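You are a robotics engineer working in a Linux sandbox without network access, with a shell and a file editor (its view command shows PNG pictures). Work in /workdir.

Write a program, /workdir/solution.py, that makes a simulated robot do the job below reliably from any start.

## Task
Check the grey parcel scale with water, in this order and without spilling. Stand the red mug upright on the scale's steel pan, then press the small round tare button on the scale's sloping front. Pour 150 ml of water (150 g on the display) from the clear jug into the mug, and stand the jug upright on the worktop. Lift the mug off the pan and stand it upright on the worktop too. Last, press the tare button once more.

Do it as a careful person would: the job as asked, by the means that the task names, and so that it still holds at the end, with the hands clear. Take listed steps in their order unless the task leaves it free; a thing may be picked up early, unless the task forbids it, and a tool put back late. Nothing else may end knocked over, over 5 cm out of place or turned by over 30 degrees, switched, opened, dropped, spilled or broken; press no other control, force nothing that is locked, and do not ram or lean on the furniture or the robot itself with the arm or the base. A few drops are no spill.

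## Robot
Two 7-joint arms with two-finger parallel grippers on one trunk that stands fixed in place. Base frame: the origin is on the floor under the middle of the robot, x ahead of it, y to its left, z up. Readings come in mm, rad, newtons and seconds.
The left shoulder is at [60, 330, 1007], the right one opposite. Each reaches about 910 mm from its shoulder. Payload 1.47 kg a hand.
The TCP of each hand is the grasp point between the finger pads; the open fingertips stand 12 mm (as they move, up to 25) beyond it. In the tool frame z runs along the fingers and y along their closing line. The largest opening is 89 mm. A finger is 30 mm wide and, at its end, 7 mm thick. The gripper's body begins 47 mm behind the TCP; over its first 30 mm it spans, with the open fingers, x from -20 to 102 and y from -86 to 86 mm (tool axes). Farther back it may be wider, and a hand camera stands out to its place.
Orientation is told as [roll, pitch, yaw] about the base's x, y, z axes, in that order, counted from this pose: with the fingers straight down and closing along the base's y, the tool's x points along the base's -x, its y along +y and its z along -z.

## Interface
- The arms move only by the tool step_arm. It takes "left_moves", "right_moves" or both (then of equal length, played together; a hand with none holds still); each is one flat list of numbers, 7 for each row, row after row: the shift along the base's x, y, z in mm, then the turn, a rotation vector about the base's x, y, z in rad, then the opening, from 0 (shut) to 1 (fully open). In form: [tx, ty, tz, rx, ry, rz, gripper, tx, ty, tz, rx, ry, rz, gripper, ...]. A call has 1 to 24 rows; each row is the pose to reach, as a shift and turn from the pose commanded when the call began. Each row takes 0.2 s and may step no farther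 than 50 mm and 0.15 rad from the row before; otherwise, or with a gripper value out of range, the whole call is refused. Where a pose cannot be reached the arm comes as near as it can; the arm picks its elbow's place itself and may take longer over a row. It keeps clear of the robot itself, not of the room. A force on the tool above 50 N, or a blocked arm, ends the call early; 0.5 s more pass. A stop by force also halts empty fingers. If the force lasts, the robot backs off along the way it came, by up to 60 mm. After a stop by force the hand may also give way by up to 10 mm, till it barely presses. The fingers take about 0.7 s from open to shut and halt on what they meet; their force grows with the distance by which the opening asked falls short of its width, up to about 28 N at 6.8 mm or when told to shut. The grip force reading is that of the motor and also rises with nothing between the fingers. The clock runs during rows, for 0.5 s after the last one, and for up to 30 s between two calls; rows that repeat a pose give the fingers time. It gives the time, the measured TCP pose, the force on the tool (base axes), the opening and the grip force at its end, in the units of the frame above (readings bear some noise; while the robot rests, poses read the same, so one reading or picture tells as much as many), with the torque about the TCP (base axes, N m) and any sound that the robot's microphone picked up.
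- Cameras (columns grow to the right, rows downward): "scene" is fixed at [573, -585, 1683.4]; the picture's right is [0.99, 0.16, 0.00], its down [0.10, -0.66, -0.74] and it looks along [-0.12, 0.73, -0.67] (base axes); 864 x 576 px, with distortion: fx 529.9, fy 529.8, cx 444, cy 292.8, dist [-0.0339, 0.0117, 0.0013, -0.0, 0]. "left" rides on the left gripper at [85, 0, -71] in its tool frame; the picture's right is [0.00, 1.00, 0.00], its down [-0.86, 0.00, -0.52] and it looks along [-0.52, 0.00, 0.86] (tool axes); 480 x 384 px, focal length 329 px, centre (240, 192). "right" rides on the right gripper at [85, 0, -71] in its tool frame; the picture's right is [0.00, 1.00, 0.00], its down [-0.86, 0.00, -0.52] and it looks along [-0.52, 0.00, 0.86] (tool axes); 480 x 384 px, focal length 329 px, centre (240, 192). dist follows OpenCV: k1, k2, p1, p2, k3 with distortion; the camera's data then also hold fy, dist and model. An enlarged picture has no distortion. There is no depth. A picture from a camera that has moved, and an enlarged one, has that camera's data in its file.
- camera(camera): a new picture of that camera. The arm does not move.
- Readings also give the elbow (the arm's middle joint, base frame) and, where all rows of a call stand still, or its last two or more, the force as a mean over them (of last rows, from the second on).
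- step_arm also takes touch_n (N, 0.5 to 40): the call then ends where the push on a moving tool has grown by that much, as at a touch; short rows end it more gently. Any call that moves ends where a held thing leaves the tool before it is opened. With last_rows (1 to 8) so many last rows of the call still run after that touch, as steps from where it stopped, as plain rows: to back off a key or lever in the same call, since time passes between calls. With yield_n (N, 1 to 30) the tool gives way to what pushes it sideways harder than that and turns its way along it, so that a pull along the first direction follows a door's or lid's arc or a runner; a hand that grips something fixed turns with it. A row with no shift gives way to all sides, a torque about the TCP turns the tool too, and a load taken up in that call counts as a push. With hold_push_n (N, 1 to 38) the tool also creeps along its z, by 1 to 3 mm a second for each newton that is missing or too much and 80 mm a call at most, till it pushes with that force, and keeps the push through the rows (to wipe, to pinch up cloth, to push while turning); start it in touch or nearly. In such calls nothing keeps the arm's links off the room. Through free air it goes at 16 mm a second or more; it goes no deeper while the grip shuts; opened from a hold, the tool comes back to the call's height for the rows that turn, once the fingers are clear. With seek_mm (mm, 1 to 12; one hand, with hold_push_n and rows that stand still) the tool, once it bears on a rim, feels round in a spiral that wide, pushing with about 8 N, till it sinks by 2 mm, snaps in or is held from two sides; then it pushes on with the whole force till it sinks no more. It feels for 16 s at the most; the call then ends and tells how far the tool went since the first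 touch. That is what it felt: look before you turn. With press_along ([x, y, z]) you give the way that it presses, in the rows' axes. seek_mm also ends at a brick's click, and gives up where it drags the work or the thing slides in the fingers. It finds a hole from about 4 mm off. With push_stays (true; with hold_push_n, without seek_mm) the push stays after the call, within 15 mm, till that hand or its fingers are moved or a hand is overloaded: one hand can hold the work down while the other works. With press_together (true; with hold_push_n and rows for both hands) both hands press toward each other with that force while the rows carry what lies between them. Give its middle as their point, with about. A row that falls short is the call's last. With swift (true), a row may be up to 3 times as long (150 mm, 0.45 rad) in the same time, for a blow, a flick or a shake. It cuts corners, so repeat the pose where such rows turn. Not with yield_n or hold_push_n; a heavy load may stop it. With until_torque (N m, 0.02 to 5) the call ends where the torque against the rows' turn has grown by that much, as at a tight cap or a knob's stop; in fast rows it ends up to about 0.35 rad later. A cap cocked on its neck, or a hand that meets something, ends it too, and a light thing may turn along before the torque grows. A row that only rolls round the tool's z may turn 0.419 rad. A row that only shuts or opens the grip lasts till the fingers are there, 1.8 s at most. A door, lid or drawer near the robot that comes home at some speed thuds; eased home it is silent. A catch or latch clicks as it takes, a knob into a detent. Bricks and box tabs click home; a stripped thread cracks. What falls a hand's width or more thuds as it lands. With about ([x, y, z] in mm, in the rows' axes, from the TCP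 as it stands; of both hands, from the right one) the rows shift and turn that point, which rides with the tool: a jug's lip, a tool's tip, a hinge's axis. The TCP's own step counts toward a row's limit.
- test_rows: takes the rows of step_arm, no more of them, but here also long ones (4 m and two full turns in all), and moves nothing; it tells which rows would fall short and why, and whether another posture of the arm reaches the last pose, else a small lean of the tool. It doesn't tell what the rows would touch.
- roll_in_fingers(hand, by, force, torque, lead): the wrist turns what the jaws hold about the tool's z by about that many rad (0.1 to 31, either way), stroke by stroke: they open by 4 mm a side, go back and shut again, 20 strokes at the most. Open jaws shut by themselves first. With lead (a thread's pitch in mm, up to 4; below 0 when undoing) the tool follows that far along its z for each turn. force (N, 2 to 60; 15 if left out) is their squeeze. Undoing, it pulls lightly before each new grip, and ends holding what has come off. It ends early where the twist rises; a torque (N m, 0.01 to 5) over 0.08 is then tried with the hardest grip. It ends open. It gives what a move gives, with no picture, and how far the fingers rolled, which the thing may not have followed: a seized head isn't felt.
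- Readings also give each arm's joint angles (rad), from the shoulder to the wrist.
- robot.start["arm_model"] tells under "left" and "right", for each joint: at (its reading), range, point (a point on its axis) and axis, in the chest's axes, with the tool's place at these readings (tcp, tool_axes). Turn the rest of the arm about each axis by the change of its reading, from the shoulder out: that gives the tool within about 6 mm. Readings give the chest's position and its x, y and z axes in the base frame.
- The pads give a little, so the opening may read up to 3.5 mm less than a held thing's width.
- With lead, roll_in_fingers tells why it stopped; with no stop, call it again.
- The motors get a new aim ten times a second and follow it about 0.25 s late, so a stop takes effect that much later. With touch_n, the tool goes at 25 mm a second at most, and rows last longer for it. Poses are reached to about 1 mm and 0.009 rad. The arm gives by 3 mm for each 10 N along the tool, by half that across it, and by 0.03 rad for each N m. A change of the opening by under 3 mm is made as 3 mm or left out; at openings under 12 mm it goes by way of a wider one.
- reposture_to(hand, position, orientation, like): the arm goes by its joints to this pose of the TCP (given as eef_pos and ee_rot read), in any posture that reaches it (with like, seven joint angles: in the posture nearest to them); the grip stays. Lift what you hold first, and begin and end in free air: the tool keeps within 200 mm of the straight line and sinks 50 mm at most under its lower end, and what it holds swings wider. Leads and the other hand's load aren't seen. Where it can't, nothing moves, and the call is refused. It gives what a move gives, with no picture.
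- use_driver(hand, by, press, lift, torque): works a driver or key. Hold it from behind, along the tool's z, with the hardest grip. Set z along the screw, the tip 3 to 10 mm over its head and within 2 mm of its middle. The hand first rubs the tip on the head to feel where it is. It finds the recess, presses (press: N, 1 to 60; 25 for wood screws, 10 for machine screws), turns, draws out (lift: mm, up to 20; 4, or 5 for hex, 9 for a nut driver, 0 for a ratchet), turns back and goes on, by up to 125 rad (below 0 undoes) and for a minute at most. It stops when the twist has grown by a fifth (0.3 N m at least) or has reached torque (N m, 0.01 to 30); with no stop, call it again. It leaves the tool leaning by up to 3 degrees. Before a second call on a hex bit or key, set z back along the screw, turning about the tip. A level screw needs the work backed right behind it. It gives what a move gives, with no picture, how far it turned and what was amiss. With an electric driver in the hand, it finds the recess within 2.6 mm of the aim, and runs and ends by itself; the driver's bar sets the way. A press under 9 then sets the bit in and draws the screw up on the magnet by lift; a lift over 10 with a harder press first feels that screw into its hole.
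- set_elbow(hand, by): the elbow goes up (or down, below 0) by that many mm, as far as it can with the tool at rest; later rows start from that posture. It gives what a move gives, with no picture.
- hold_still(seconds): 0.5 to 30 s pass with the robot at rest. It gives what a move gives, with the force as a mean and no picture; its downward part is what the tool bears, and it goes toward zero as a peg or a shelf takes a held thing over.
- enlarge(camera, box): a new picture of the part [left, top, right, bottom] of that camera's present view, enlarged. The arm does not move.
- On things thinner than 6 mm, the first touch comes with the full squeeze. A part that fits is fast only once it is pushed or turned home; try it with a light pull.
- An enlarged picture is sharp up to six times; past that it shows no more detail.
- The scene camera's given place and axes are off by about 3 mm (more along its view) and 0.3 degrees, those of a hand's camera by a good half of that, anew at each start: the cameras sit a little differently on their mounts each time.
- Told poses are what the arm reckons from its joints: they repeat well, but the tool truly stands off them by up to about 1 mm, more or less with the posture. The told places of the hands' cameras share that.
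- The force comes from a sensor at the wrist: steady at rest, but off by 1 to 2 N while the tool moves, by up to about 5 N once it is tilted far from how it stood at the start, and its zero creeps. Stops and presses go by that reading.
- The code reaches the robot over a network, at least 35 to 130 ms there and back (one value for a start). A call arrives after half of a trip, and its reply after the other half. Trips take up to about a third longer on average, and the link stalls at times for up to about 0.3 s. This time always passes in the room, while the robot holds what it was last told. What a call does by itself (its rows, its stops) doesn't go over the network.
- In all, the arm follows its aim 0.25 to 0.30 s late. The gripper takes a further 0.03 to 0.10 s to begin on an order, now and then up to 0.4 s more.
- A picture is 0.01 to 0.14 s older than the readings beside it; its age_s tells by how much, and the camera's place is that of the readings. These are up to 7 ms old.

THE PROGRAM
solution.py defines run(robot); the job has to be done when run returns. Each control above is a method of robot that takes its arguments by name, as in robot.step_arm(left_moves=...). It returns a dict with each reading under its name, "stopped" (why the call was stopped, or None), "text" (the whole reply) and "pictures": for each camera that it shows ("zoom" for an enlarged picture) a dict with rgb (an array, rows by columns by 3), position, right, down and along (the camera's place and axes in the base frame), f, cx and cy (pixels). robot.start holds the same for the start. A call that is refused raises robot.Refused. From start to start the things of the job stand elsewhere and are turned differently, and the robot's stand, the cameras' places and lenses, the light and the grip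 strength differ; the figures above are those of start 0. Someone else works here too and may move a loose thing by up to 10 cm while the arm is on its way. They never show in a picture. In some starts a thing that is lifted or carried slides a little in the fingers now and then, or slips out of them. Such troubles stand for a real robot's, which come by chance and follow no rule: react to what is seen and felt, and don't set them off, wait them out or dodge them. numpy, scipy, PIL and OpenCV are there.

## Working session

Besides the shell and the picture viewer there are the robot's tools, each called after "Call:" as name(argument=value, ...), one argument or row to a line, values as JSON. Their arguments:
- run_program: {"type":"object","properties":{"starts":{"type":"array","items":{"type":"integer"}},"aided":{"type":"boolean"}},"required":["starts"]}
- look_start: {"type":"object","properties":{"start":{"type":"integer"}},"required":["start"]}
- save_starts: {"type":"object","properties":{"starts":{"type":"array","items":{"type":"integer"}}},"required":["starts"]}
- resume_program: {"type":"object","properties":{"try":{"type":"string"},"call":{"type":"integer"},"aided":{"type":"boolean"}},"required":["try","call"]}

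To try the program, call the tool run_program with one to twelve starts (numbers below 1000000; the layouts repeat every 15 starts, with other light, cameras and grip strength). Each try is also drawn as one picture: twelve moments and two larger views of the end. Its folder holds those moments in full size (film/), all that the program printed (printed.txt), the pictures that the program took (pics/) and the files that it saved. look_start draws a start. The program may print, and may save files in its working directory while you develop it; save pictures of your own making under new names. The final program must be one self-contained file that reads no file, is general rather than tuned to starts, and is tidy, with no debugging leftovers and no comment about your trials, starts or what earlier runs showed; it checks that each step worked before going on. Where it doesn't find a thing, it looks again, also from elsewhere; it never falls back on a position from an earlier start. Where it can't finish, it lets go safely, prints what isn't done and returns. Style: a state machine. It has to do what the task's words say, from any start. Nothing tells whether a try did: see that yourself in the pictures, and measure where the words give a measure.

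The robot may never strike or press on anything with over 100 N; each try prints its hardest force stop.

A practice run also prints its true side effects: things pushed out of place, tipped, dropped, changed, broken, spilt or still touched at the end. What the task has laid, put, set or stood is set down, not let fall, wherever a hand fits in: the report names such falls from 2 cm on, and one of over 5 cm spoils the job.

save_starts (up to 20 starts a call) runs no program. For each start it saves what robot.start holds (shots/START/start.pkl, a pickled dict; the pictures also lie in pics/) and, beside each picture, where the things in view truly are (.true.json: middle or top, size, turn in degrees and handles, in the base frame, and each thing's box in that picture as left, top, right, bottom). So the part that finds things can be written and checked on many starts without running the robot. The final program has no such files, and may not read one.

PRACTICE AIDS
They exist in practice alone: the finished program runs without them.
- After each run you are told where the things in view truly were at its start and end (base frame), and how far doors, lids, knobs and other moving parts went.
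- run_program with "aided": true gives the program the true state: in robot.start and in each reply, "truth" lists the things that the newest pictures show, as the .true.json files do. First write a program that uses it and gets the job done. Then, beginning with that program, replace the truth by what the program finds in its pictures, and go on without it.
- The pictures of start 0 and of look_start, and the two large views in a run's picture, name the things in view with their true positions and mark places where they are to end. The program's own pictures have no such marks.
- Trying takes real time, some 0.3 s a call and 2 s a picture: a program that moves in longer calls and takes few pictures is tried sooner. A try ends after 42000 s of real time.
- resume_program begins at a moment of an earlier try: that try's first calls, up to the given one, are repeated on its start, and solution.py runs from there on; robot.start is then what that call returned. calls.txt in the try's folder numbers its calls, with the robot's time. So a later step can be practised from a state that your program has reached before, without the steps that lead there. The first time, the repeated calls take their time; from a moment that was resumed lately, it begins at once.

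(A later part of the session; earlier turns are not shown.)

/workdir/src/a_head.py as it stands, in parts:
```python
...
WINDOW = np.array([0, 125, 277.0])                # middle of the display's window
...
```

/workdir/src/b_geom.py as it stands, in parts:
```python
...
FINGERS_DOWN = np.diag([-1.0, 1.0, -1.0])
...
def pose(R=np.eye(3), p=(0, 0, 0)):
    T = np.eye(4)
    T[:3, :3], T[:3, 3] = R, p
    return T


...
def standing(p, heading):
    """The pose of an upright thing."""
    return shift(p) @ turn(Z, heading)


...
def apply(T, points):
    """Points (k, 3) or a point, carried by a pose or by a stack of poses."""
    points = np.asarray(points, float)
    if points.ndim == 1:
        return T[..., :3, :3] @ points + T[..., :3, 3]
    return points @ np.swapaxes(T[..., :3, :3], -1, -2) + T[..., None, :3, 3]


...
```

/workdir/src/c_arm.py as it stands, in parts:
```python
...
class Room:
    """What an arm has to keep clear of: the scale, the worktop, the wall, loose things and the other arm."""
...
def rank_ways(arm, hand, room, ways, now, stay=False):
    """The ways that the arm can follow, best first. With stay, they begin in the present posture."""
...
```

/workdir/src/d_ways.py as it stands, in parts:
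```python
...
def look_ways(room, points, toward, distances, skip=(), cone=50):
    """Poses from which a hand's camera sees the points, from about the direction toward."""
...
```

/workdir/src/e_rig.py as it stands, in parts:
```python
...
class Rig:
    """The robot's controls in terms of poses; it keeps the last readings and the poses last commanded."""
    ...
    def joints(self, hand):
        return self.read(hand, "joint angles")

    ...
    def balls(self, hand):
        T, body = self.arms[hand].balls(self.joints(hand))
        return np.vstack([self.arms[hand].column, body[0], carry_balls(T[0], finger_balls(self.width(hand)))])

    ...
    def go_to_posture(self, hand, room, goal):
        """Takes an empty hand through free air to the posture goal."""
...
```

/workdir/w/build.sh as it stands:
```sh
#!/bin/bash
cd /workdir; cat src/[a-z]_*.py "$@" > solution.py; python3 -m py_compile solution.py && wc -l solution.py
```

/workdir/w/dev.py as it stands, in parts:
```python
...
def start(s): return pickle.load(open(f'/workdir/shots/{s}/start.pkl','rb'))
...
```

View /workdir/w/a.png

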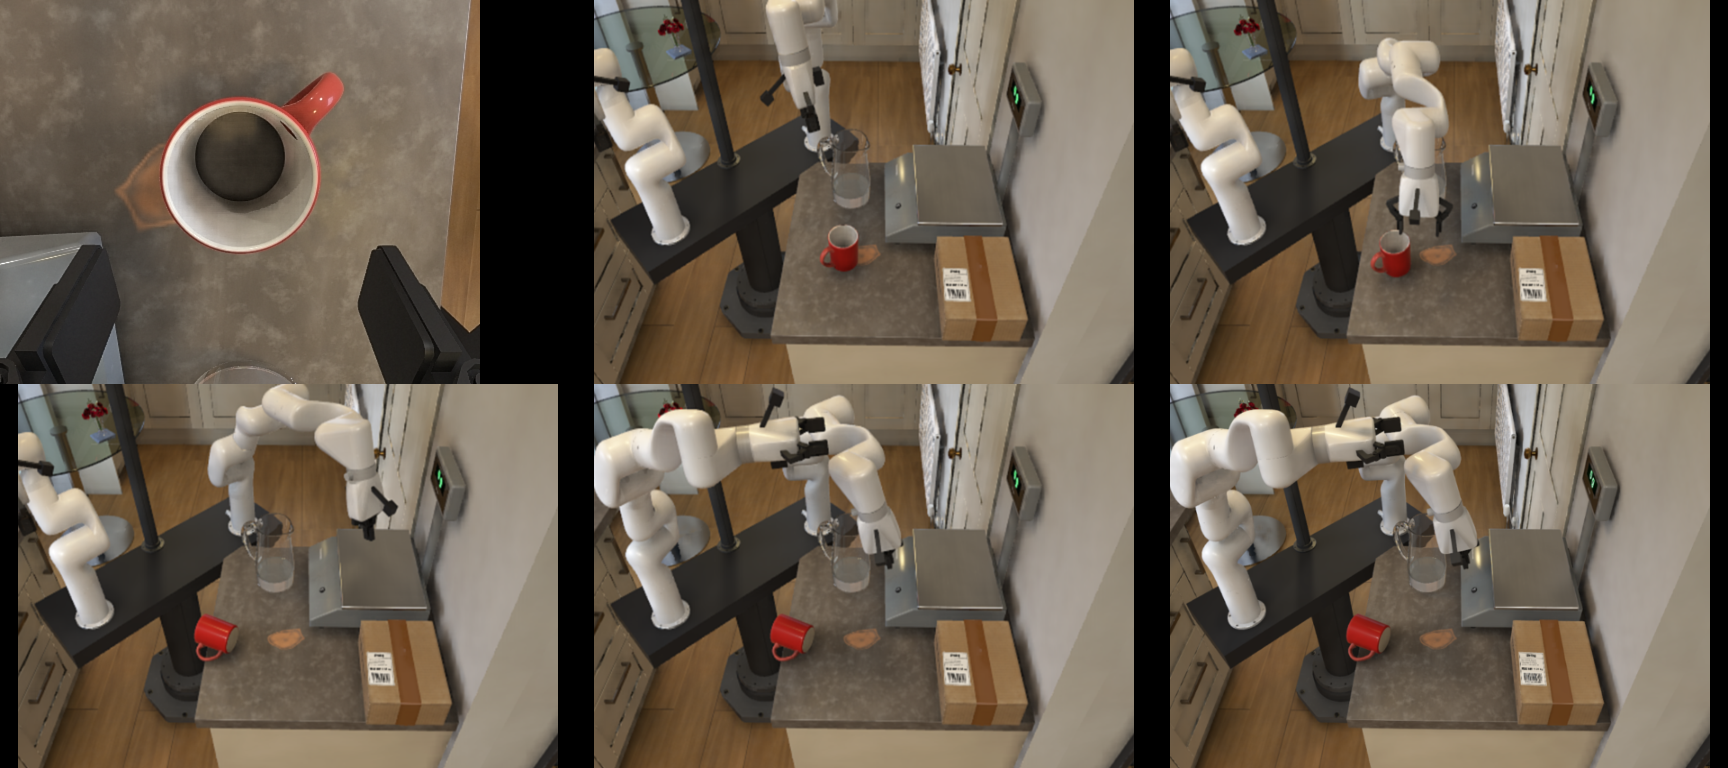

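```bash
cd /workdir; cat > w/e2.py <<'E'
def tr(r): return {t['name']:t for t in r.get('truth',[])}
def run(robot):
    np.set_printoptions(precision=2,suppress=True,linewidth=200)
    print(list(robot.start.keys()))
    for k in range(12):
        r=robot.step_arm(left_moves=[0,0,0,0,0,0,1]) if k==0 else robot.step_arm(left_moves=[*(T[:3,2]*7.5),0,0,0,1],touch_n=6)
        T=pose(Rotation.from_euler('xyz',r['left_ee_rot']).as_matrix()@FINGERS_DOWN,r['left_eef_pos'])
        m=tr(robot.camera(camera='left')).get('mug'); print(r['time'],r['left_eef_pos'],r['left_contact_force'],r['stopped'],m and (m['centre'],m['yaw'],m['tilt']))
        if r['stopped']: break
    robot.enlarge(camera='scene',box=[330,280,510,420])
E
w/build.sh w/e2.py
```

```text
711 solution.py
```

Call:
resume_program(
  try="runs/006_start2",
  call=6,
  aided=true,
)

```text
start 2: the program ran to its end; ended at 19 s after 19 calls; force stops 0; side effects: red mug is still touched; red mug was dragged, not carried; picture: runs/007_start2/film.png
truly, at the start (base frame, mm): mug middle [667.0, -90.0, 957.0], turned -95.0 degrees; parcel scale pan top [750.0, 290.0, 1015.0], turned -45.0 degrees; parcel scale tare button middle [676.0, 132.0, 974.0], slid to -0.0 (shut 0.0, open 2.0); water jug middle [484.0, 95.0, 1015.0], turned -162.0 degrees; short worktop top [750.0, 85.0, 910.0], turned 45.0 degrees
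truly, at the end (base frame, mm): mug middle [636.0, -148.0, 957.0], turned -97.0 degrees; parcel scale pan top [750.0, 290.0, 1015.0], turned -45.0 degrees; parcel scale tare button middle [676.0, 132.0, 974.0], slid to -0.0 (shut 0.0, open 2.0); water jug middle [484.0, 95.0, 1015.0], turned -162.0 degrees; short worktop top [750.0, 85.0, 910.0], turned 45.0 degrees; parcel scale middle [735.0, 276.0, 1120.0], turned -45.0 degrees; parcel middle [989.0, 93.0, 955.0], turned -45.0 degrees
truly, parts that move: parcel scale tare button slides from 0 (shut) to 2 (open) mm: -0 at the start, -0 to -0 on the way, -0 at the end
['stopped', 'text', 'time', 'left_eef_pos', 'left_ee_rot', 'left_contact_force', 'left_wrist_torque', 'left_gripper_width', 'left_finger_force', 'left_joint angles', 'left_elbow', 'right_eef_pos', 'right_ee_rot', 'right_contact_force', 'right_wrist_torque', 'right_gripper_width', 'right_finger_force', 'right_joint angles', 'right_elbow', 'chest position', 'chest axes', 'every row is in reach', 'truth', 'pictures', 'arm_model']
9.6 [650.4, -50.7, 1069.0] [-0.3, 0.3, -0.4] None ([667.0, -90.0, 957.0], -95.0, 0)
10.6 [652.0, -52.1, 1061.9] [-0.2, -0.1, -0.1] None ([667.0, -90.0, 957.0], -95.0, 0)
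11.7 [653.3, -54.4, 1054.2] [-0.4, 0.4, -0.2] None ([638.0, -141.0, 958.0], -96.0, 0)
12.7 [654.5, -55.9, 1047.4] [-0.3, 0.3, -0.1] None ([635.0, -147.0, 957.0], -96.0, 0)
13.7 [656.5, -57.6, 1040.7] [0.0, -0.1, -0.4] None ([635.0, -147.0, 957.0], -96.0, 0)
14.8 [657.9, -58.7, 1032.8] [-0.4, 0.2, 0.0] None ([635.0, -147.0, 957.0], -96.0, 0)
15.8 [659.0, -60.7, 1025.7] [-0.2, 0.1, -0.1] None ([635.0, -147.0, 957.0], -96.0, 0)
16.8 [660.9, -62.2, 1018.7] [-0.4, 0.1, -0.2] None ([635.0, -147.0, 957.0], -96.0, 0)
18.3 [661.6, -62.8, 1018.1] [-0.1, 0.7, 0.9] stopped in row 1 (left hand): the force on the tool changed by as much as was asked; the commanded pose now lies on the row's line, as far along as the tool got ([636.0, -148.0, 957.0], -97.0, 0)
```

```bash
cd /workdir; cat > w/e3.py <<'E'
def run(robot):
    np.set_printoptions(precision=2,suppress=True,linewidth=200)
    rig=Rig(robot); R='right'; S=standing([750,290,1015],-45)
    things={'jug':standing([506,102,910],-162)}
    rm=Room(S,910,things,rig.balls('left')); W=apply(S,WINDOW)
    ws=rank_ways(rig.arms[R],R,rm,look_ways(rm,[W],-S[:3,1]+0.2*Z,(380,480,600),('display','post','scale','wall','mug')),rig.joints(R))
    orig=robot.reposture_to
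    class Rb:
        Refused=robot.Refused
        def reposture_to(s,**k):
            r=orig(**k); print(r['time'],r['stopped'],'\n  want',np.array(k['like']),np.array(k['position']),'\n  got ',np.array(r['right_joint angles']),r['right_eef_pos'],[l for l in r['text'].split('\n') if not l.startswith(('left_','right_','chest','time'))]); return r
    rig.robot=Rb()
    print(rig.joints(R))
    for w in ws[:1]+ws[5:8]:
        print('gap',w.gap,w.cost)
        try: rig.go_to_posture(R,rm,w.posture)
        except Trouble as e: print(e)
E
w/build.sh w/e3.py
```

```text
718 solution.py
```

Call:
resume_program(
  try="runs/006_start2",
  call=23,
  aided=true,
)

```text
start 2: the program ran to its end; ended at 43 s after 2 calls; force stops 0; side effects: red mug tipped; picture: runs/008_start2/film.png
truly, at the start (base frame, mm): mug middle [667.0, -90.0, 957.0], turned -95.0 degrees; parcel scale pan top [750.0, 290.0, 1015.0], turned -45.0 degrees; parcel scale tare button middle [676.0, 132.0, 974.0], slid to -0.0 (shut 0.0, open 2.0); water jug middle [484.0, 95.0, 1015.0], turned -162.0 degrees; short worktop top [750.0, 85.0, 910.0], turned 45.0 degrees
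truly, at the end (base frame, mm): mug middle [576.0, -184.0, 941.0], turned -68.0 degrees; parcel scale pan top [750.0, 290.0, 1015.0], turned -45.0 degrees; parcel scale tare button middle [676.0, 132.0, 974.0], slid to -0.0 (shut 0.0, open 2.0); water jug middle [484.0, 95.0, 1015.0], turned -162.0 degrees; short worktop top [750.0, 85.0, 910.0], turned 45.0 degrees; parcel scale middle [735.0, 276.0, 1120.0], turned -45.0 degrees; parcel middle [989.0, 93.0, 955.0], turned -45.0 degrees
truly, parts that move: parcel scale tare button slides from 0 (shut) to 2 (open) mm: -0 at the start, -0 to -0 on the way, -0 at the end
[ 0.02 -0.51 -0.26  1.46 -0.16  2.17 -1.87]
gap 60.0 2.2730533452508292
37.8 None 
  want [ 0.24 -0.34 -0.11  1.56  0.65  1.3  -1.65] [ 474.44 -152.65 1382.32] 
  got  [ 0.28 -0.34 -0.14  1.56  0.63  1.3  -1.64] [475.7, -151.7, 1381.2] []
43.4 None 
  want [ 0.46 -0.18  0.04  1.66  1.46  0.44 -1.43] [ 554.99  -11.68 1434.51] 
  got  [ 0.44  0.18 -0.32  1.15 -1.7  -0.82  1.88] [554.5, -11.2, 1434.9] []
the right arm did not reach its posture
```

```bash
cd /workdir && ls -la . src w runs && cat src/a_head.py src/b_geom.py src/c_arm.py
```

```text
.:
total 72
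drwxr-xr-x  9 agent agent  4096 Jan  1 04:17 .
drwxr-xr-x 22 root  root   4096 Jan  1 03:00 ..
drwxr-xr-x  2 agent agent  4096 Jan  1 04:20 __pycache__
drwxr-xr-x  2 agent agent  4096 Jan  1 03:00 pics
drwxr-xr-x 11 agent agent  4096 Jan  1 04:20 runs
drwxr-xr-x 17 agent agent  4096 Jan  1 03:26 shots
-rw-r--r--  1 agent agent 34172 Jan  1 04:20 solution.py
drwxr-xr-x  2 agent agent  4096 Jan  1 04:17 src
drwxr-xr-x  3 agent agent  4096 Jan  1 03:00 start0
drwxr-xr-x  2 agent agent  4096 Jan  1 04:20 w

runs:
total 44
drwxr-xr-x 11 agent agent 4096 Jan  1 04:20 .
drwxr-xr-x  9 agent agent 4096 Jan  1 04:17 ..
drwxr-xr-x  4 agent agent 4096 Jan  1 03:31 002_start1
drwxr-xr-x  4 agent agent 4096 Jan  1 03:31 002_start2
drwxr-xr-x  4 agent agent 4096 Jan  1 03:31 002_start9
drwxr-xr-x  4 agent agent 4096 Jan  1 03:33 003_start2
drwxr-xr-x  4 agent agent 4096 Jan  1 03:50 004_start2
drwxr-xr-x  4 agent agent 4096 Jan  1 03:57 005_start2
drwxr-xr-x  4 agent agent 4096 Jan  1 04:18 006_start2
drwxr-xr-x  4 agent agent 4096 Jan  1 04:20 007_start2
drwxr-xr-x  3 agent agent 4096 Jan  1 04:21 008_start2

src:
total 52
drwxr-xr-x 2 agent agent  4096 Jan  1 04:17 .
drwxr-xr-x 9 agent agent  4096 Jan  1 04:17 ..
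-rw-r--r-- 1 agent agent  1259 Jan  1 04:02 a_head.py
-rw-r--r-- 1 agent agent  2307 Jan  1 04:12 b_geom.py
-rw-r--r-- 1 agent agent 15023 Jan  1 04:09 c_arm.py
-rw-r--r-- 1 agent agent  9990 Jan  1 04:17 d_ways.py
-rw-r--r-- 1 agent agent  4632 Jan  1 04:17 e_rig.py

w:
total 5664
drwxr-xr-x 2 agent agent    4096 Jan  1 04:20 .
drwxr-xr-x 9 agent agent    4096 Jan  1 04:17 ..
-rw-r--r-- 1 agent agent 1587974 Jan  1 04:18 a.png
-rw-r--r-- 1 agent agent 4137262 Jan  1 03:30 b.png
-rwxr-xr-x 1 agent agent     119 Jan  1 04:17 build.sh
-rw-r--r-- 1 agent agent     707 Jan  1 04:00 dev.py
-rw-r--r-- 1 agent agent     683 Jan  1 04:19 e2.py
-rw-r--r-- 1 agent agent     961 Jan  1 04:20 e3.py
-rw-r--r-- 1 agent agent    5980 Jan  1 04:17 explore.py
-rw-r--r-- 1 agent agent     941 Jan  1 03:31 lib0.py
-rw-r--r-- 1 agent agent    5037 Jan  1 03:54 lib1.py
-rw-r--r-- 1 agent agent     622 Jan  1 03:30 mont.py
-rw-r--r-- 1 agent agent     771 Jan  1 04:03 t_balls.py
-rw-r--r-- 1 agent agent     774 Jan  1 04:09 t_mug.py
-rw-r--r-- 1 agent agent    1520 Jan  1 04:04 t_plan.py
-rw-r--r-- 1 agent agent    1128 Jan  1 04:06 t_relay.py
-rw-r--r-- 1 agent agent    1672 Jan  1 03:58 tools.py
"""Check a parcel scale with 150 g of water, using two arms.

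Lengths are in mm and poses are 4x4 matrices in the robot's base frame. The frames of the things:
  scale  origin in the middle of the pan's top, x to its right, y to its back, z up
  mug    origin in the middle of its foot, x toward the handle, z up
  jug    origin in the middle of its foot, x toward the handle (the spout is at -x), z up
"""
import itertools

import cv2
import numpy as np
from scipy.optimize import least_squares
from scipy.spatial.transform import Rotation

TARGET_GRAMS = 150

# The things' own measures.
PAN_HEIGHT = 105                                  # of the pan's top over the worktop
BUTTON = np.array([60, -164.5, -39.0])            # middle of the tare button's face
SLOPE = np.array([0, -0.51, 0.86])                # normal of the scale's sloping front
WINDOW = np.array([0, 125, 277.0])                # middle of the display's window
MUG_HEIGHT, MUG_RADIUS = 95, 39
JUG_HEIGHT = 209
LIP = np.array([-61, 0, 209.0])                   # where the water leaves the spout
HANDLE_BAR = np.array([104, 0, 136.0])            # where the fingers take the jug's handle


class Trouble(Exception):
    """A step did not work; the state machine decides how to go on."""


# ---------------------------------------------------------------- geometry

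X, Y, Z = np.eye(3)
FINGERS_DOWN = np.diag([-1.0, 1.0, -1.0])
HANDS = ("left", "right")


def other(hand):
    return HANDS[hand == "left"]


def unit(v):
    v = np.asarray(v, float)
    return v / np.linalg.norm(v, axis=-1, keepdims=True)


def pose(R=np.eye(3), p=(0, 0, 0)):
    T = np.eye(4)
    T[:3, :3], T[:3, 3] = R, p
    return T


def shift(*p):
    return pose(p=np.ravel(p))


def rotation(vector):
    return cv2.Rodrigues(np.asarray(vector, float))[0]


def turn(axis, degrees, about=(0, 0, 0)):
    R = rotation(unit(axis) * np.radians(degrees))
    return pose(R, np.asarray(about, float) - R @ np.asarray(about, float))


def standing(p, heading):
    """The pose of an upright thing."""
    return shift(p) @ turn(Z, heading)


def facing(z, x, p):
    """The pose at p whose z axis is z and whose x axis is as near to x as can be."""
    z = unit(z)
    x = unit(x - z * np.dot(x, z))
    return pose(np.column_stack([x, np.cross(z, x), z]), p)


def inv(T):
    return pose(T[:3, :3].T, -T[:3, :3].T @ T[:3, 3])


def apply(T, points):
    """Points (k, 3) or a point, carried by a pose or by a stack of poses."""
    points = np.asarray(points, float)
    if points.ndim == 1:
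        return T[..., :3, :3] @ points + T[..., :3, 3]
    return points @ np.swapaxes(T[..., :3, :3], -1, -2) + T[..., None, :3, 3]


def bearing(v):
    return float(np.degrees(np.arctan2(v[1], v[0])))


def heading_of(T):
    """Where a thing's x axis would point if the thing were righted about its y axis."""
    return bearing(T[:3, 1]) - 90


def lean_of(T):
    return float(np.degrees(np.arccos(np.clip(T[2, 2], -1, 1))))


def wrap(degrees):
    return (degrees + 180) % 360 - 180


def step_between(A, B):
    """Shift and rotation vector from pose A to pose B."""
    return B[:3, 3] - A[:3, 3], cv2.Rodrigues(B[:3, :3] @ A[:3, :3].T)[0].ravel()


def line(A, B, n):
    """n poses on the straight way from A (left out) to B."""
    d, w = step_between(A, B)
    return [pose(rotation(w * k / n) @ A[:3, :3], A[:3, 3] + d * k / n) for k in range(1, n + 1)]


def circle(radius, height, n):
    a = np.arange(n) * 2 * np.pi / n
    return np.column_stack([radius * np.cos(a), radius * np.sin(a), np.full(n, height)])


# ---------------------------------------------------------------- arms and the room around them

CAMERA_MOUNT = facing([-0.5175, 0, 0.8557], Y, [85, 0, -71])
# Balls (x, y, z, radius) that cover the hand in the tool's frame, and the held things in theirs.
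HAND_BALLS = np.array([[0, 0, -250, 55], [0, 0, -200, 50], [0, 0, -155, 48], [0, 22, -115, 44], [0, -22, -115, 44],
                       [0, 30, -80, 34], [0, -30, -80, 34], [85, 0, -74, 25], [58, 0, -100, 22], [-45, 0, -125, 30]],
                      float)
MUG_BALLS = np.array([[*p, 20] for h in (19, 77) for p in circle(24, h, 6)] + [[60, 0, 55, 24]], float)
JUG_BALLS = np.array([[*p, 25] for r, h in ((38, 23), (38, 70), (32, 125), (30, 188)) for p in circle(r, h, 8)]
                     + [[-52, 0, 202, 12], [90, 0, 160, 26], [90, 0, 100, 26]], float)


def finger_balls(opening):
    shut = np.array([[0, side * y, z, radius] for side in (1, -1)
                     for y, z, radius in ((2, 2, 16), (6, -22, 18), (22, -52, 22))], float)
    return shut + np.asarray(opening)[..., None, None] / 2 * np.sign(shut) * [0, 1, 0, 0]


def carry_balls(T, balls):
    centres = apply(T, balls[..., :3])
    return np.concatenate([centres, np.broadcast_to(balls[..., 3:], centres.shape[:-1] + (1,))], -1)


class Arm:
    """Kinematics of one arm; every method works on a batch of postures."""

    def __init__(self, start, hand):
        model = start["arm_model"][hand]
        chest = pose(np.array(start["chest axes"]).T, start["chest position"])
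        self.reference = np.array(model["at"])
        self.low, self.high = np.array(model["range"]).T
        self.points = apply(chest, model["point"])
        self.axes = unit(np.array(model["axis"]) @ chest[:3, :3].T)
        self.crosses = np.array([np.cross(np.eye(3), a) for a in self.axes])
        self.tool = chest @ facing(model["tool_axes"][2], np.array(model["tool_axes"][0]), model["tcp"])
        self.shoulder = self.points[0]
        self.mirror = np.sign(self.axes[0, 2])
        self.column = np.array([[*(self.shoulder - depth * Z), 75] for depth in (0, 100, 200)])

    def forward(self, q):
        """Tool poses, joint points and joint axes."""
        angle = (np.atleast_2d(q) - self.reference)[..., None, None]
        turns = np.eye(3) + np.sin(angle) * self.crosses + (1 - np.cos(angle)) * (self.crosses @ self.crosses)
        n = len(angle)
        points, axes = np.empty((n, 7, 3)), np.empty((n, 7, 3))
        R, p = np.broadcast_to(np.eye(3), (n, 3, 3)), self.shoulder
        for i in range(7):
            p = p + R @ (self.points[i] - self.points[max(i - 1, 0)])
            points[:, i], axes[:, i] = p, R @ self.axes[i]
            R = R @ turns[:, i]
        T = np.tile(np.eye(4), (n, 1, 1))
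        T[:, :3, :3], T[:, :3, 3] = R @ self.tool[:3, :3], p + R @ (self.tool[:3, 3] - self.points[6])
        return T, points, axes

    def solve(self, goal, q, rounds):
        """The postures that reach the goal poses with the least change from q, and how far they miss."""
        reach = 300.0
        for k in range(rounds + 1):
            T, points, axes = self.forward(q)
            D = goal[..., :3, :3] @ np.swapaxes(T[:, :3, :3], 1, 2)
            sine = (D[:, [2, 0, 1], [1, 2, 0]] - D[:, [1, 2, 0], [2, 0, 1]]) / 2
            size = np.linalg.norm(sine, axis=1) + 1e-12
            angle = np.arctan2(size, (np.trace(D, axis1=1, axis2=2) - 1) / 2)
            miss = np.hstack([(goal[..., :3, 3] - T[:, :3, 3]) / reach, sine * (angle / size)[:, None]])
            if k == rounds:
                return q, np.linalg.norm(miss, axis=1) * reach
            Jt = np.concatenate([np.cross(axes, T[:, None, :3, 3] - points) / reach, axes], 2)
            dq = (Jt @ np.linalg.solve(np.swapaxes(Jt, 1, 2) @ Jt + 1e-3 * np.eye(6), miss[..., None]))[..., 0]
            dq *= np.minimum(1, 0.5 / (np.abs(dq).max(1, keepdims=True) + 1e-9))
            q = np.clip(q + dq, self.low, self.high)

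    def seeds(self, goal, n, rng):
        """Postures with the elbow up, turned roughly toward the goal."""
        _, points, _ = self.forward(np.array([0, 0, 0, 1.5, 0, 1.5, 0]) * np.ones((1, 7)))
        swing = wrap(bearing(goal[:3, 3] - self.shoulder) - bearing(points[0, 4] - self.shoulder))
        middle = np.array([np.radians(swing) * self.mirror, 0, 0, 1.6, 0, 1.2, 0])
        spread = np.array([1.0, 0.7, 0.9, 0.7, 1.8, 1.2, 2.6])
        return np.clip(middle + spread * rng.uniform(-1, 1, (n, 7)), self.low, self.high)

    def leeway(self, q):
        """How far (rad) the postures are from a joint's end, or from a stretched elbow."""
        _, points, _ = self.forward(q)
        upper, lower = unit(points[:, 3] - points[:, 1]), unit(points[:, 4] - points[:, 3])
        bend = np.arccos(np.clip((upper * lower).sum(1), -1, 1))
        return np.minimum(np.minimum(q - self.low, self.high - q).min(1), bend - 0.25)

    def balls(self, q):
        """Tool poses, and balls that cover the links from the upper arm to the hand's body."""
        T, points, axes = self.forward(q)
        shoulder, top, elbow, wrist = points[:, 1], points[:, 2], points[:, 3], points[:, 4]
        heel = wrist - axes[:, 4] * ((wrist - elbow) * axes[:, 4]).sum(1, keepdims=True)
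        side2, side4, side6 = (self.mirror * axes[:, i] for i in (1, 3, 5))
        links = [(shoulder + 0.35 * (top - shoulder) + 30 * side2, 72), (shoulder + 0.7 * (top - shoulder), 58),
                 (elbow + 35 * side4, 66), (elbow - 55 * side4, 66)]
        links += [(heel + k * (wrist - heel) + a * side4 + b * side6, r) for k, a, b, r in (
            (0.1, -25, 0, 62), (0.3, 0, 0, 52), (0.5, 0, 0, 50), (0.68, 0, -35, 50), (0.85, 0, -58, 48),
            (1, 0, -58, 52), (1, 0, 10, 56))]
        links = np.stack([np.column_stack([c, np.full(len(c), r)]) for c, r in links], 1)
        return T, np.concatenate([links, carry_balls(T, HAND_BALLS)], 1)


def box_gap(p, low, high):
    d = np.maximum(np.asarray(low) - p, p - np.asarray(high))
    return np.linalg.norm(np.maximum(d, 0), axis=-1) + np.minimum(d.max(-1), 0)


def thing_gap(name, p):
    """Distance of points, given in its own frame, from the mug or the jug."""
    low_radius, top_radius, height, handle_low, handle_high = {
        "mug": (40, 40, 95, (30, -8, 22), (78, 8, 88)),
        "jug": (64, 52, 211, (-64, -13, 50), (112, 13, 195))}[name]
    radius = low_radius + (top_radius - low_radius) * np.clip(p[..., 2] / height, 0, 1)
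    d = np.stack([np.hypot(p[..., 0], p[..., 1]) - radius, np.abs(p[..., 2] - height / 2) - height / 2], -1)
    body = np.linalg.norm(np.maximum(d, 0), axis=-1) + np.minimum(d.max(-1), 0)
    return np.minimum(body, box_gap(p, handle_low, handle_high))


def ball_gap(a, b):
    """The least gap between each set of balls in a (n, k, 4) and the balls b (m, 4) or (n, m, 4)."""
    square = ((a[..., :3] ** 2).sum(-1)[..., None] + (b[..., :3] ** 2).sum(-1)[..., None, :]
              - 2 * a[..., :3] @ np.swapaxes(b[..., :3], -1, -2))
    return (np.sqrt(np.maximum(square, 0)) - a[..., 3, None] - b[..., None, :, 3]).min((-1, -2))


class Room:
    """What an arm has to keep clear of: the scale, the worktop, the wall, loose things and the other arm."""

    FAR = 3000
    # Boxes in the scale's frame. Whatever stands beside the scale is given room up to the pan's height.
    BOXES = {"display": ((-92, 120, 212), (92, 170, 320)), "post": ((-20, 125, -110), (20, 170, 220)),
             "wall": ((-FAR, 165, -FAR), (FAR, FAR, FAR)), "beside": ((165, -160, -FAR), (FAR, FAR, 10)),
             "doorway": ((-FAR, 20, -FAR), (-380, FAR, FAR))}

    def __init__(self, scale, worktop, things, robot_balls):
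        self.scale, self.worktop, self.things, self.robot_balls = scale, worktop, things, robot_balls

    def gap(self, balls, skip=(), near=()):
        """The least gap of each set of balls (n, k, 4). The things named in near may be approached closely."""
        p = balls[..., :3]
        gaps = {"worktop": p[..., 2] - self.worktop, "pole": np.hypot(p[..., 0] + 50, p[..., 1]) - 50}
        if self.scale is not None:
            s = apply(inv(self.scale), p)
            gaps["scale"] = np.maximum(box_gap(s, (-162, -203, -120), (162, 165, 0)), (s - BUTTON) @ SLOPE)
            gaps.update({name: box_gap(s, *box) for name, box in self.BOXES.items()})
        gaps.update({name: thing_gap(name, apply(inv(T), p)) for name, T in self.things.items()})
        least = np.min([g + 25 * (name in near) for name, g in gaps.items() if name not in skip], 0)
        return np.minimum((least - balls[..., 3]).min(-1), ball_gap(balls, self.robot_balls))

    def arm_gap(self, arm, q, opening, load=None, touches=()):
        """The least gap of an arm in the postures q, with its fingers and its load (name, pose in the tool)."""
        T, body = arm.balls(q)
        carried = (load[0],) if load else ()
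        own_root = np.concatenate([np.broadcast_to(arm.column, (len(T), 3, 4)), body[:, :4]], 1)
        tips = carry_balls(T, finger_balls(opening))
        gaps = [self.gap(body, skip=carried, near=touches),
                ball_gap(np.concatenate([body[:, 10:], tips], 1), own_root) + 40]
        if load:
            held = T @ load[1]
            balls = carry_balls(held, MUG_BALLS if load[0] == "mug" else JUG_BALLS)
            tips = np.concatenate([tips, balls], 1)
            gaps.append(ball_gap(balls, np.concatenate([own_root, body[:, 4:11]], 1)))
        gaps.append(self.gap(tips, skip=(*carried, *touches)))
        return np.min(gaps, 0)


# ---------------------------------------------------------------- planning

LEAST_GAP = 12
LEAST_LEEWAY = 0.12


class Leg:
    """A stretch of tool poses, what the hand carries on it and what it means to touch."""

    def __init__(self, poses, load=None, touches=(), opening=89):
        self.poses, self.load, self.touches, self.opening = poses, load, touches, opening


class Way:
    """One way of doing a step: named legs, a cost, and whatever the step wants to remember about it."""

    def __init__(self, legs, cost=0.0, **facts):
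        self.legs, self.cost = legs, cost
        self.hand = self.posture = None
        self.__dict__.update(facts)


def entry_postures(arm, room, ways, now, rng):
    """For each way, a few different postures that reach its first pose."""
    groups = {}
    for i, way in enumerate(ways):
        groups.setdefault(next(iter(way.legs.values())).poses[0].round(3).tobytes(), []).append(i)
    first = [next(iter(ways[members[0]].legs.values())) for members in groups.values()]
    tries = int(np.clip(2400 // len(first), 10, 60))
    seeds = np.vstack([np.vstack([now, arm.seeds(leg.poses[0], tries - 1, rng)]) for leg in first])
    q, miss = arm.solve(np.repeat([leg.poses[0] for leg in first], tries, 0), seeds, 22)
    leeway = arm.leeway(q)
    elbow = arm.forward(q)[1][:, 3, 2] - arm.shoulder[2]
    good = (miss < 1) & (leeway > LEAST_LEEWAY) & (elbow > 60)
    good &= room.arm_gap(arm, q, np.repeat([leg.opening for leg in first], tries), touches=first[0].touches) > LEAST_GAP
    merit = np.minimum(leeway, 0.7) + elbow / 500
    owners, postures = [], []
    for g, members in enumerate(groups.values()):
        kept = []
        for k in sorted(np.flatnonzero(good[g * tries:(g + 1) * tries]) + g * tries, key=lambda k: -merit[k]):
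            if len(kept) < 8 and all(np.abs(q[k] - q[j]).max() > 0.45 for j in kept):
                kept.append(k)
        for i, k in itertools.product(members, kept):
            owners.append(i)
            postures.append(q[k])
    return np.array(owners, int), np.reshape(postures, (-1, 7))


def rank_ways(arm, hand, room, ways, now, stay=False):
    """The ways that the arm can follow, best first. With stay, they begin in the present posture."""
    if stay:
        owners, entry = np.arange(len(ways)), np.tile(now, (len(ways), 1))
    elif ways:
        owners, entry = entry_postures(arm, room, ways, now, np.random.default_rng(0))
    if not ways or not len(owners):
        return []
    q = entry
    gap, leeway = np.full(len(q), 60.0), np.full(len(q), 0.6)
    for name, like in ways[0].legs.items():
        poses = np.array([way.legs[name].poses for way in ways])
        loads = like.load and np.array([way.legs[name].load[1] for way in ways])
        openings = np.array([way.legs[name].opening for way in ways])
        for k in range(poses.shape[1]):
            q, miss = arm.solve(poses[owners, k], q, 4)
            load = like.load and (like.load[0], loads[owners])
            gap = np.minimum(gap, room.arm_gap(arm, q, openings[owners], load, like.touches))
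            leeway = np.minimum(leeway, arm.leeway(q))
            alive = (miss < 2) & (gap > (0 if stay else LEAST_GAP)) & (leeway > (0.02 if stay else LEAST_LEEWAY))
            owners, entry, q, gap, leeway = (a[alive] for a in (owners, entry, q, gap, leeway))
            if not len(owners):
                return []
    cost = np.array([way.cost for way in ways])[owners] + 0.08 * np.abs(entry - now).sum(1)
    cost += 3 * (1 - gap / 60) ** 2 + 4 * (1 - leeway / 0.6) ** 2
    ranked = {}
    for k in np.argsort(cost):
        if owners[k] not in ranked:
            facts = {**ways[owners[k]].__dict__, "cost": cost[k], "hand": hand, "posture": entry[k],
                     "plain_cost": ways[owners[k]].cost, "gap": gap[k], "leeway": leeway[k]}
            ranked[owners[k]] = Way(**facts)
    return list(ranked.values())


def joint_route(arm, room, start, goal, opening):
    """Postures that lead from start to goal through free air, joined by straight lines in joint space."""
    def free(a, b):
        a, b = np.broadcast_arrays(np.atleast_2d(a), np.atleast_2d(b))
        k = np.linspace(0, 1, int(np.abs(b - a).max() / 0.09) + 3)[:, None, None]
        q = a + k * (b - a)
        gap = room.arm_gap(arm, q.reshape(-1, 7), opening).reshape(len(k), -1)
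        moved_off = 40 * np.abs(b - a).max(1) * np.minimum(k[..., 0], 1 - k[..., 0])
        return (gap >= np.minimum(30, np.minimum(gap[0], gap[-1]) - 3 + moved_off)).all(0)

    if free(start, goal)[0]:
        return [goal]
    rng = np.random.default_rng(0)
    from_start, to_goal = [], []
    for spread in (0.3, 0.5, 0.7, 1.0, 1.3):
        q = start + rng.uniform(0, 1, (240, 1)) * (goal - start) + rng.normal(0, spread, (240, 7))
        q = np.clip(q, arm.low + 0.15, arm.high - 0.15)
        q = q[(room.arm_gap(arm, q, opening) > 45) & (arm.leeway(q) > 0.1)]
        q = q[np.argsort(np.linalg.norm(q - start, axis=1) + np.linalg.norm(q - goal, axis=1))][:60]
        if not len(q):
            continue
        first, second = free(start, q), free(q, goal)
        if (first & second).any():
            return [q[first & second][0], goal]
        from_start += list(q[first][:6])
        to_goal += list(q[second][:6])
        for a in from_start if to_goal else ():
            joined = free(a, np.array(to_goal))
            if joined.any():
                return [a, to_goal[np.argmax(joined)], goal]
    return None
```

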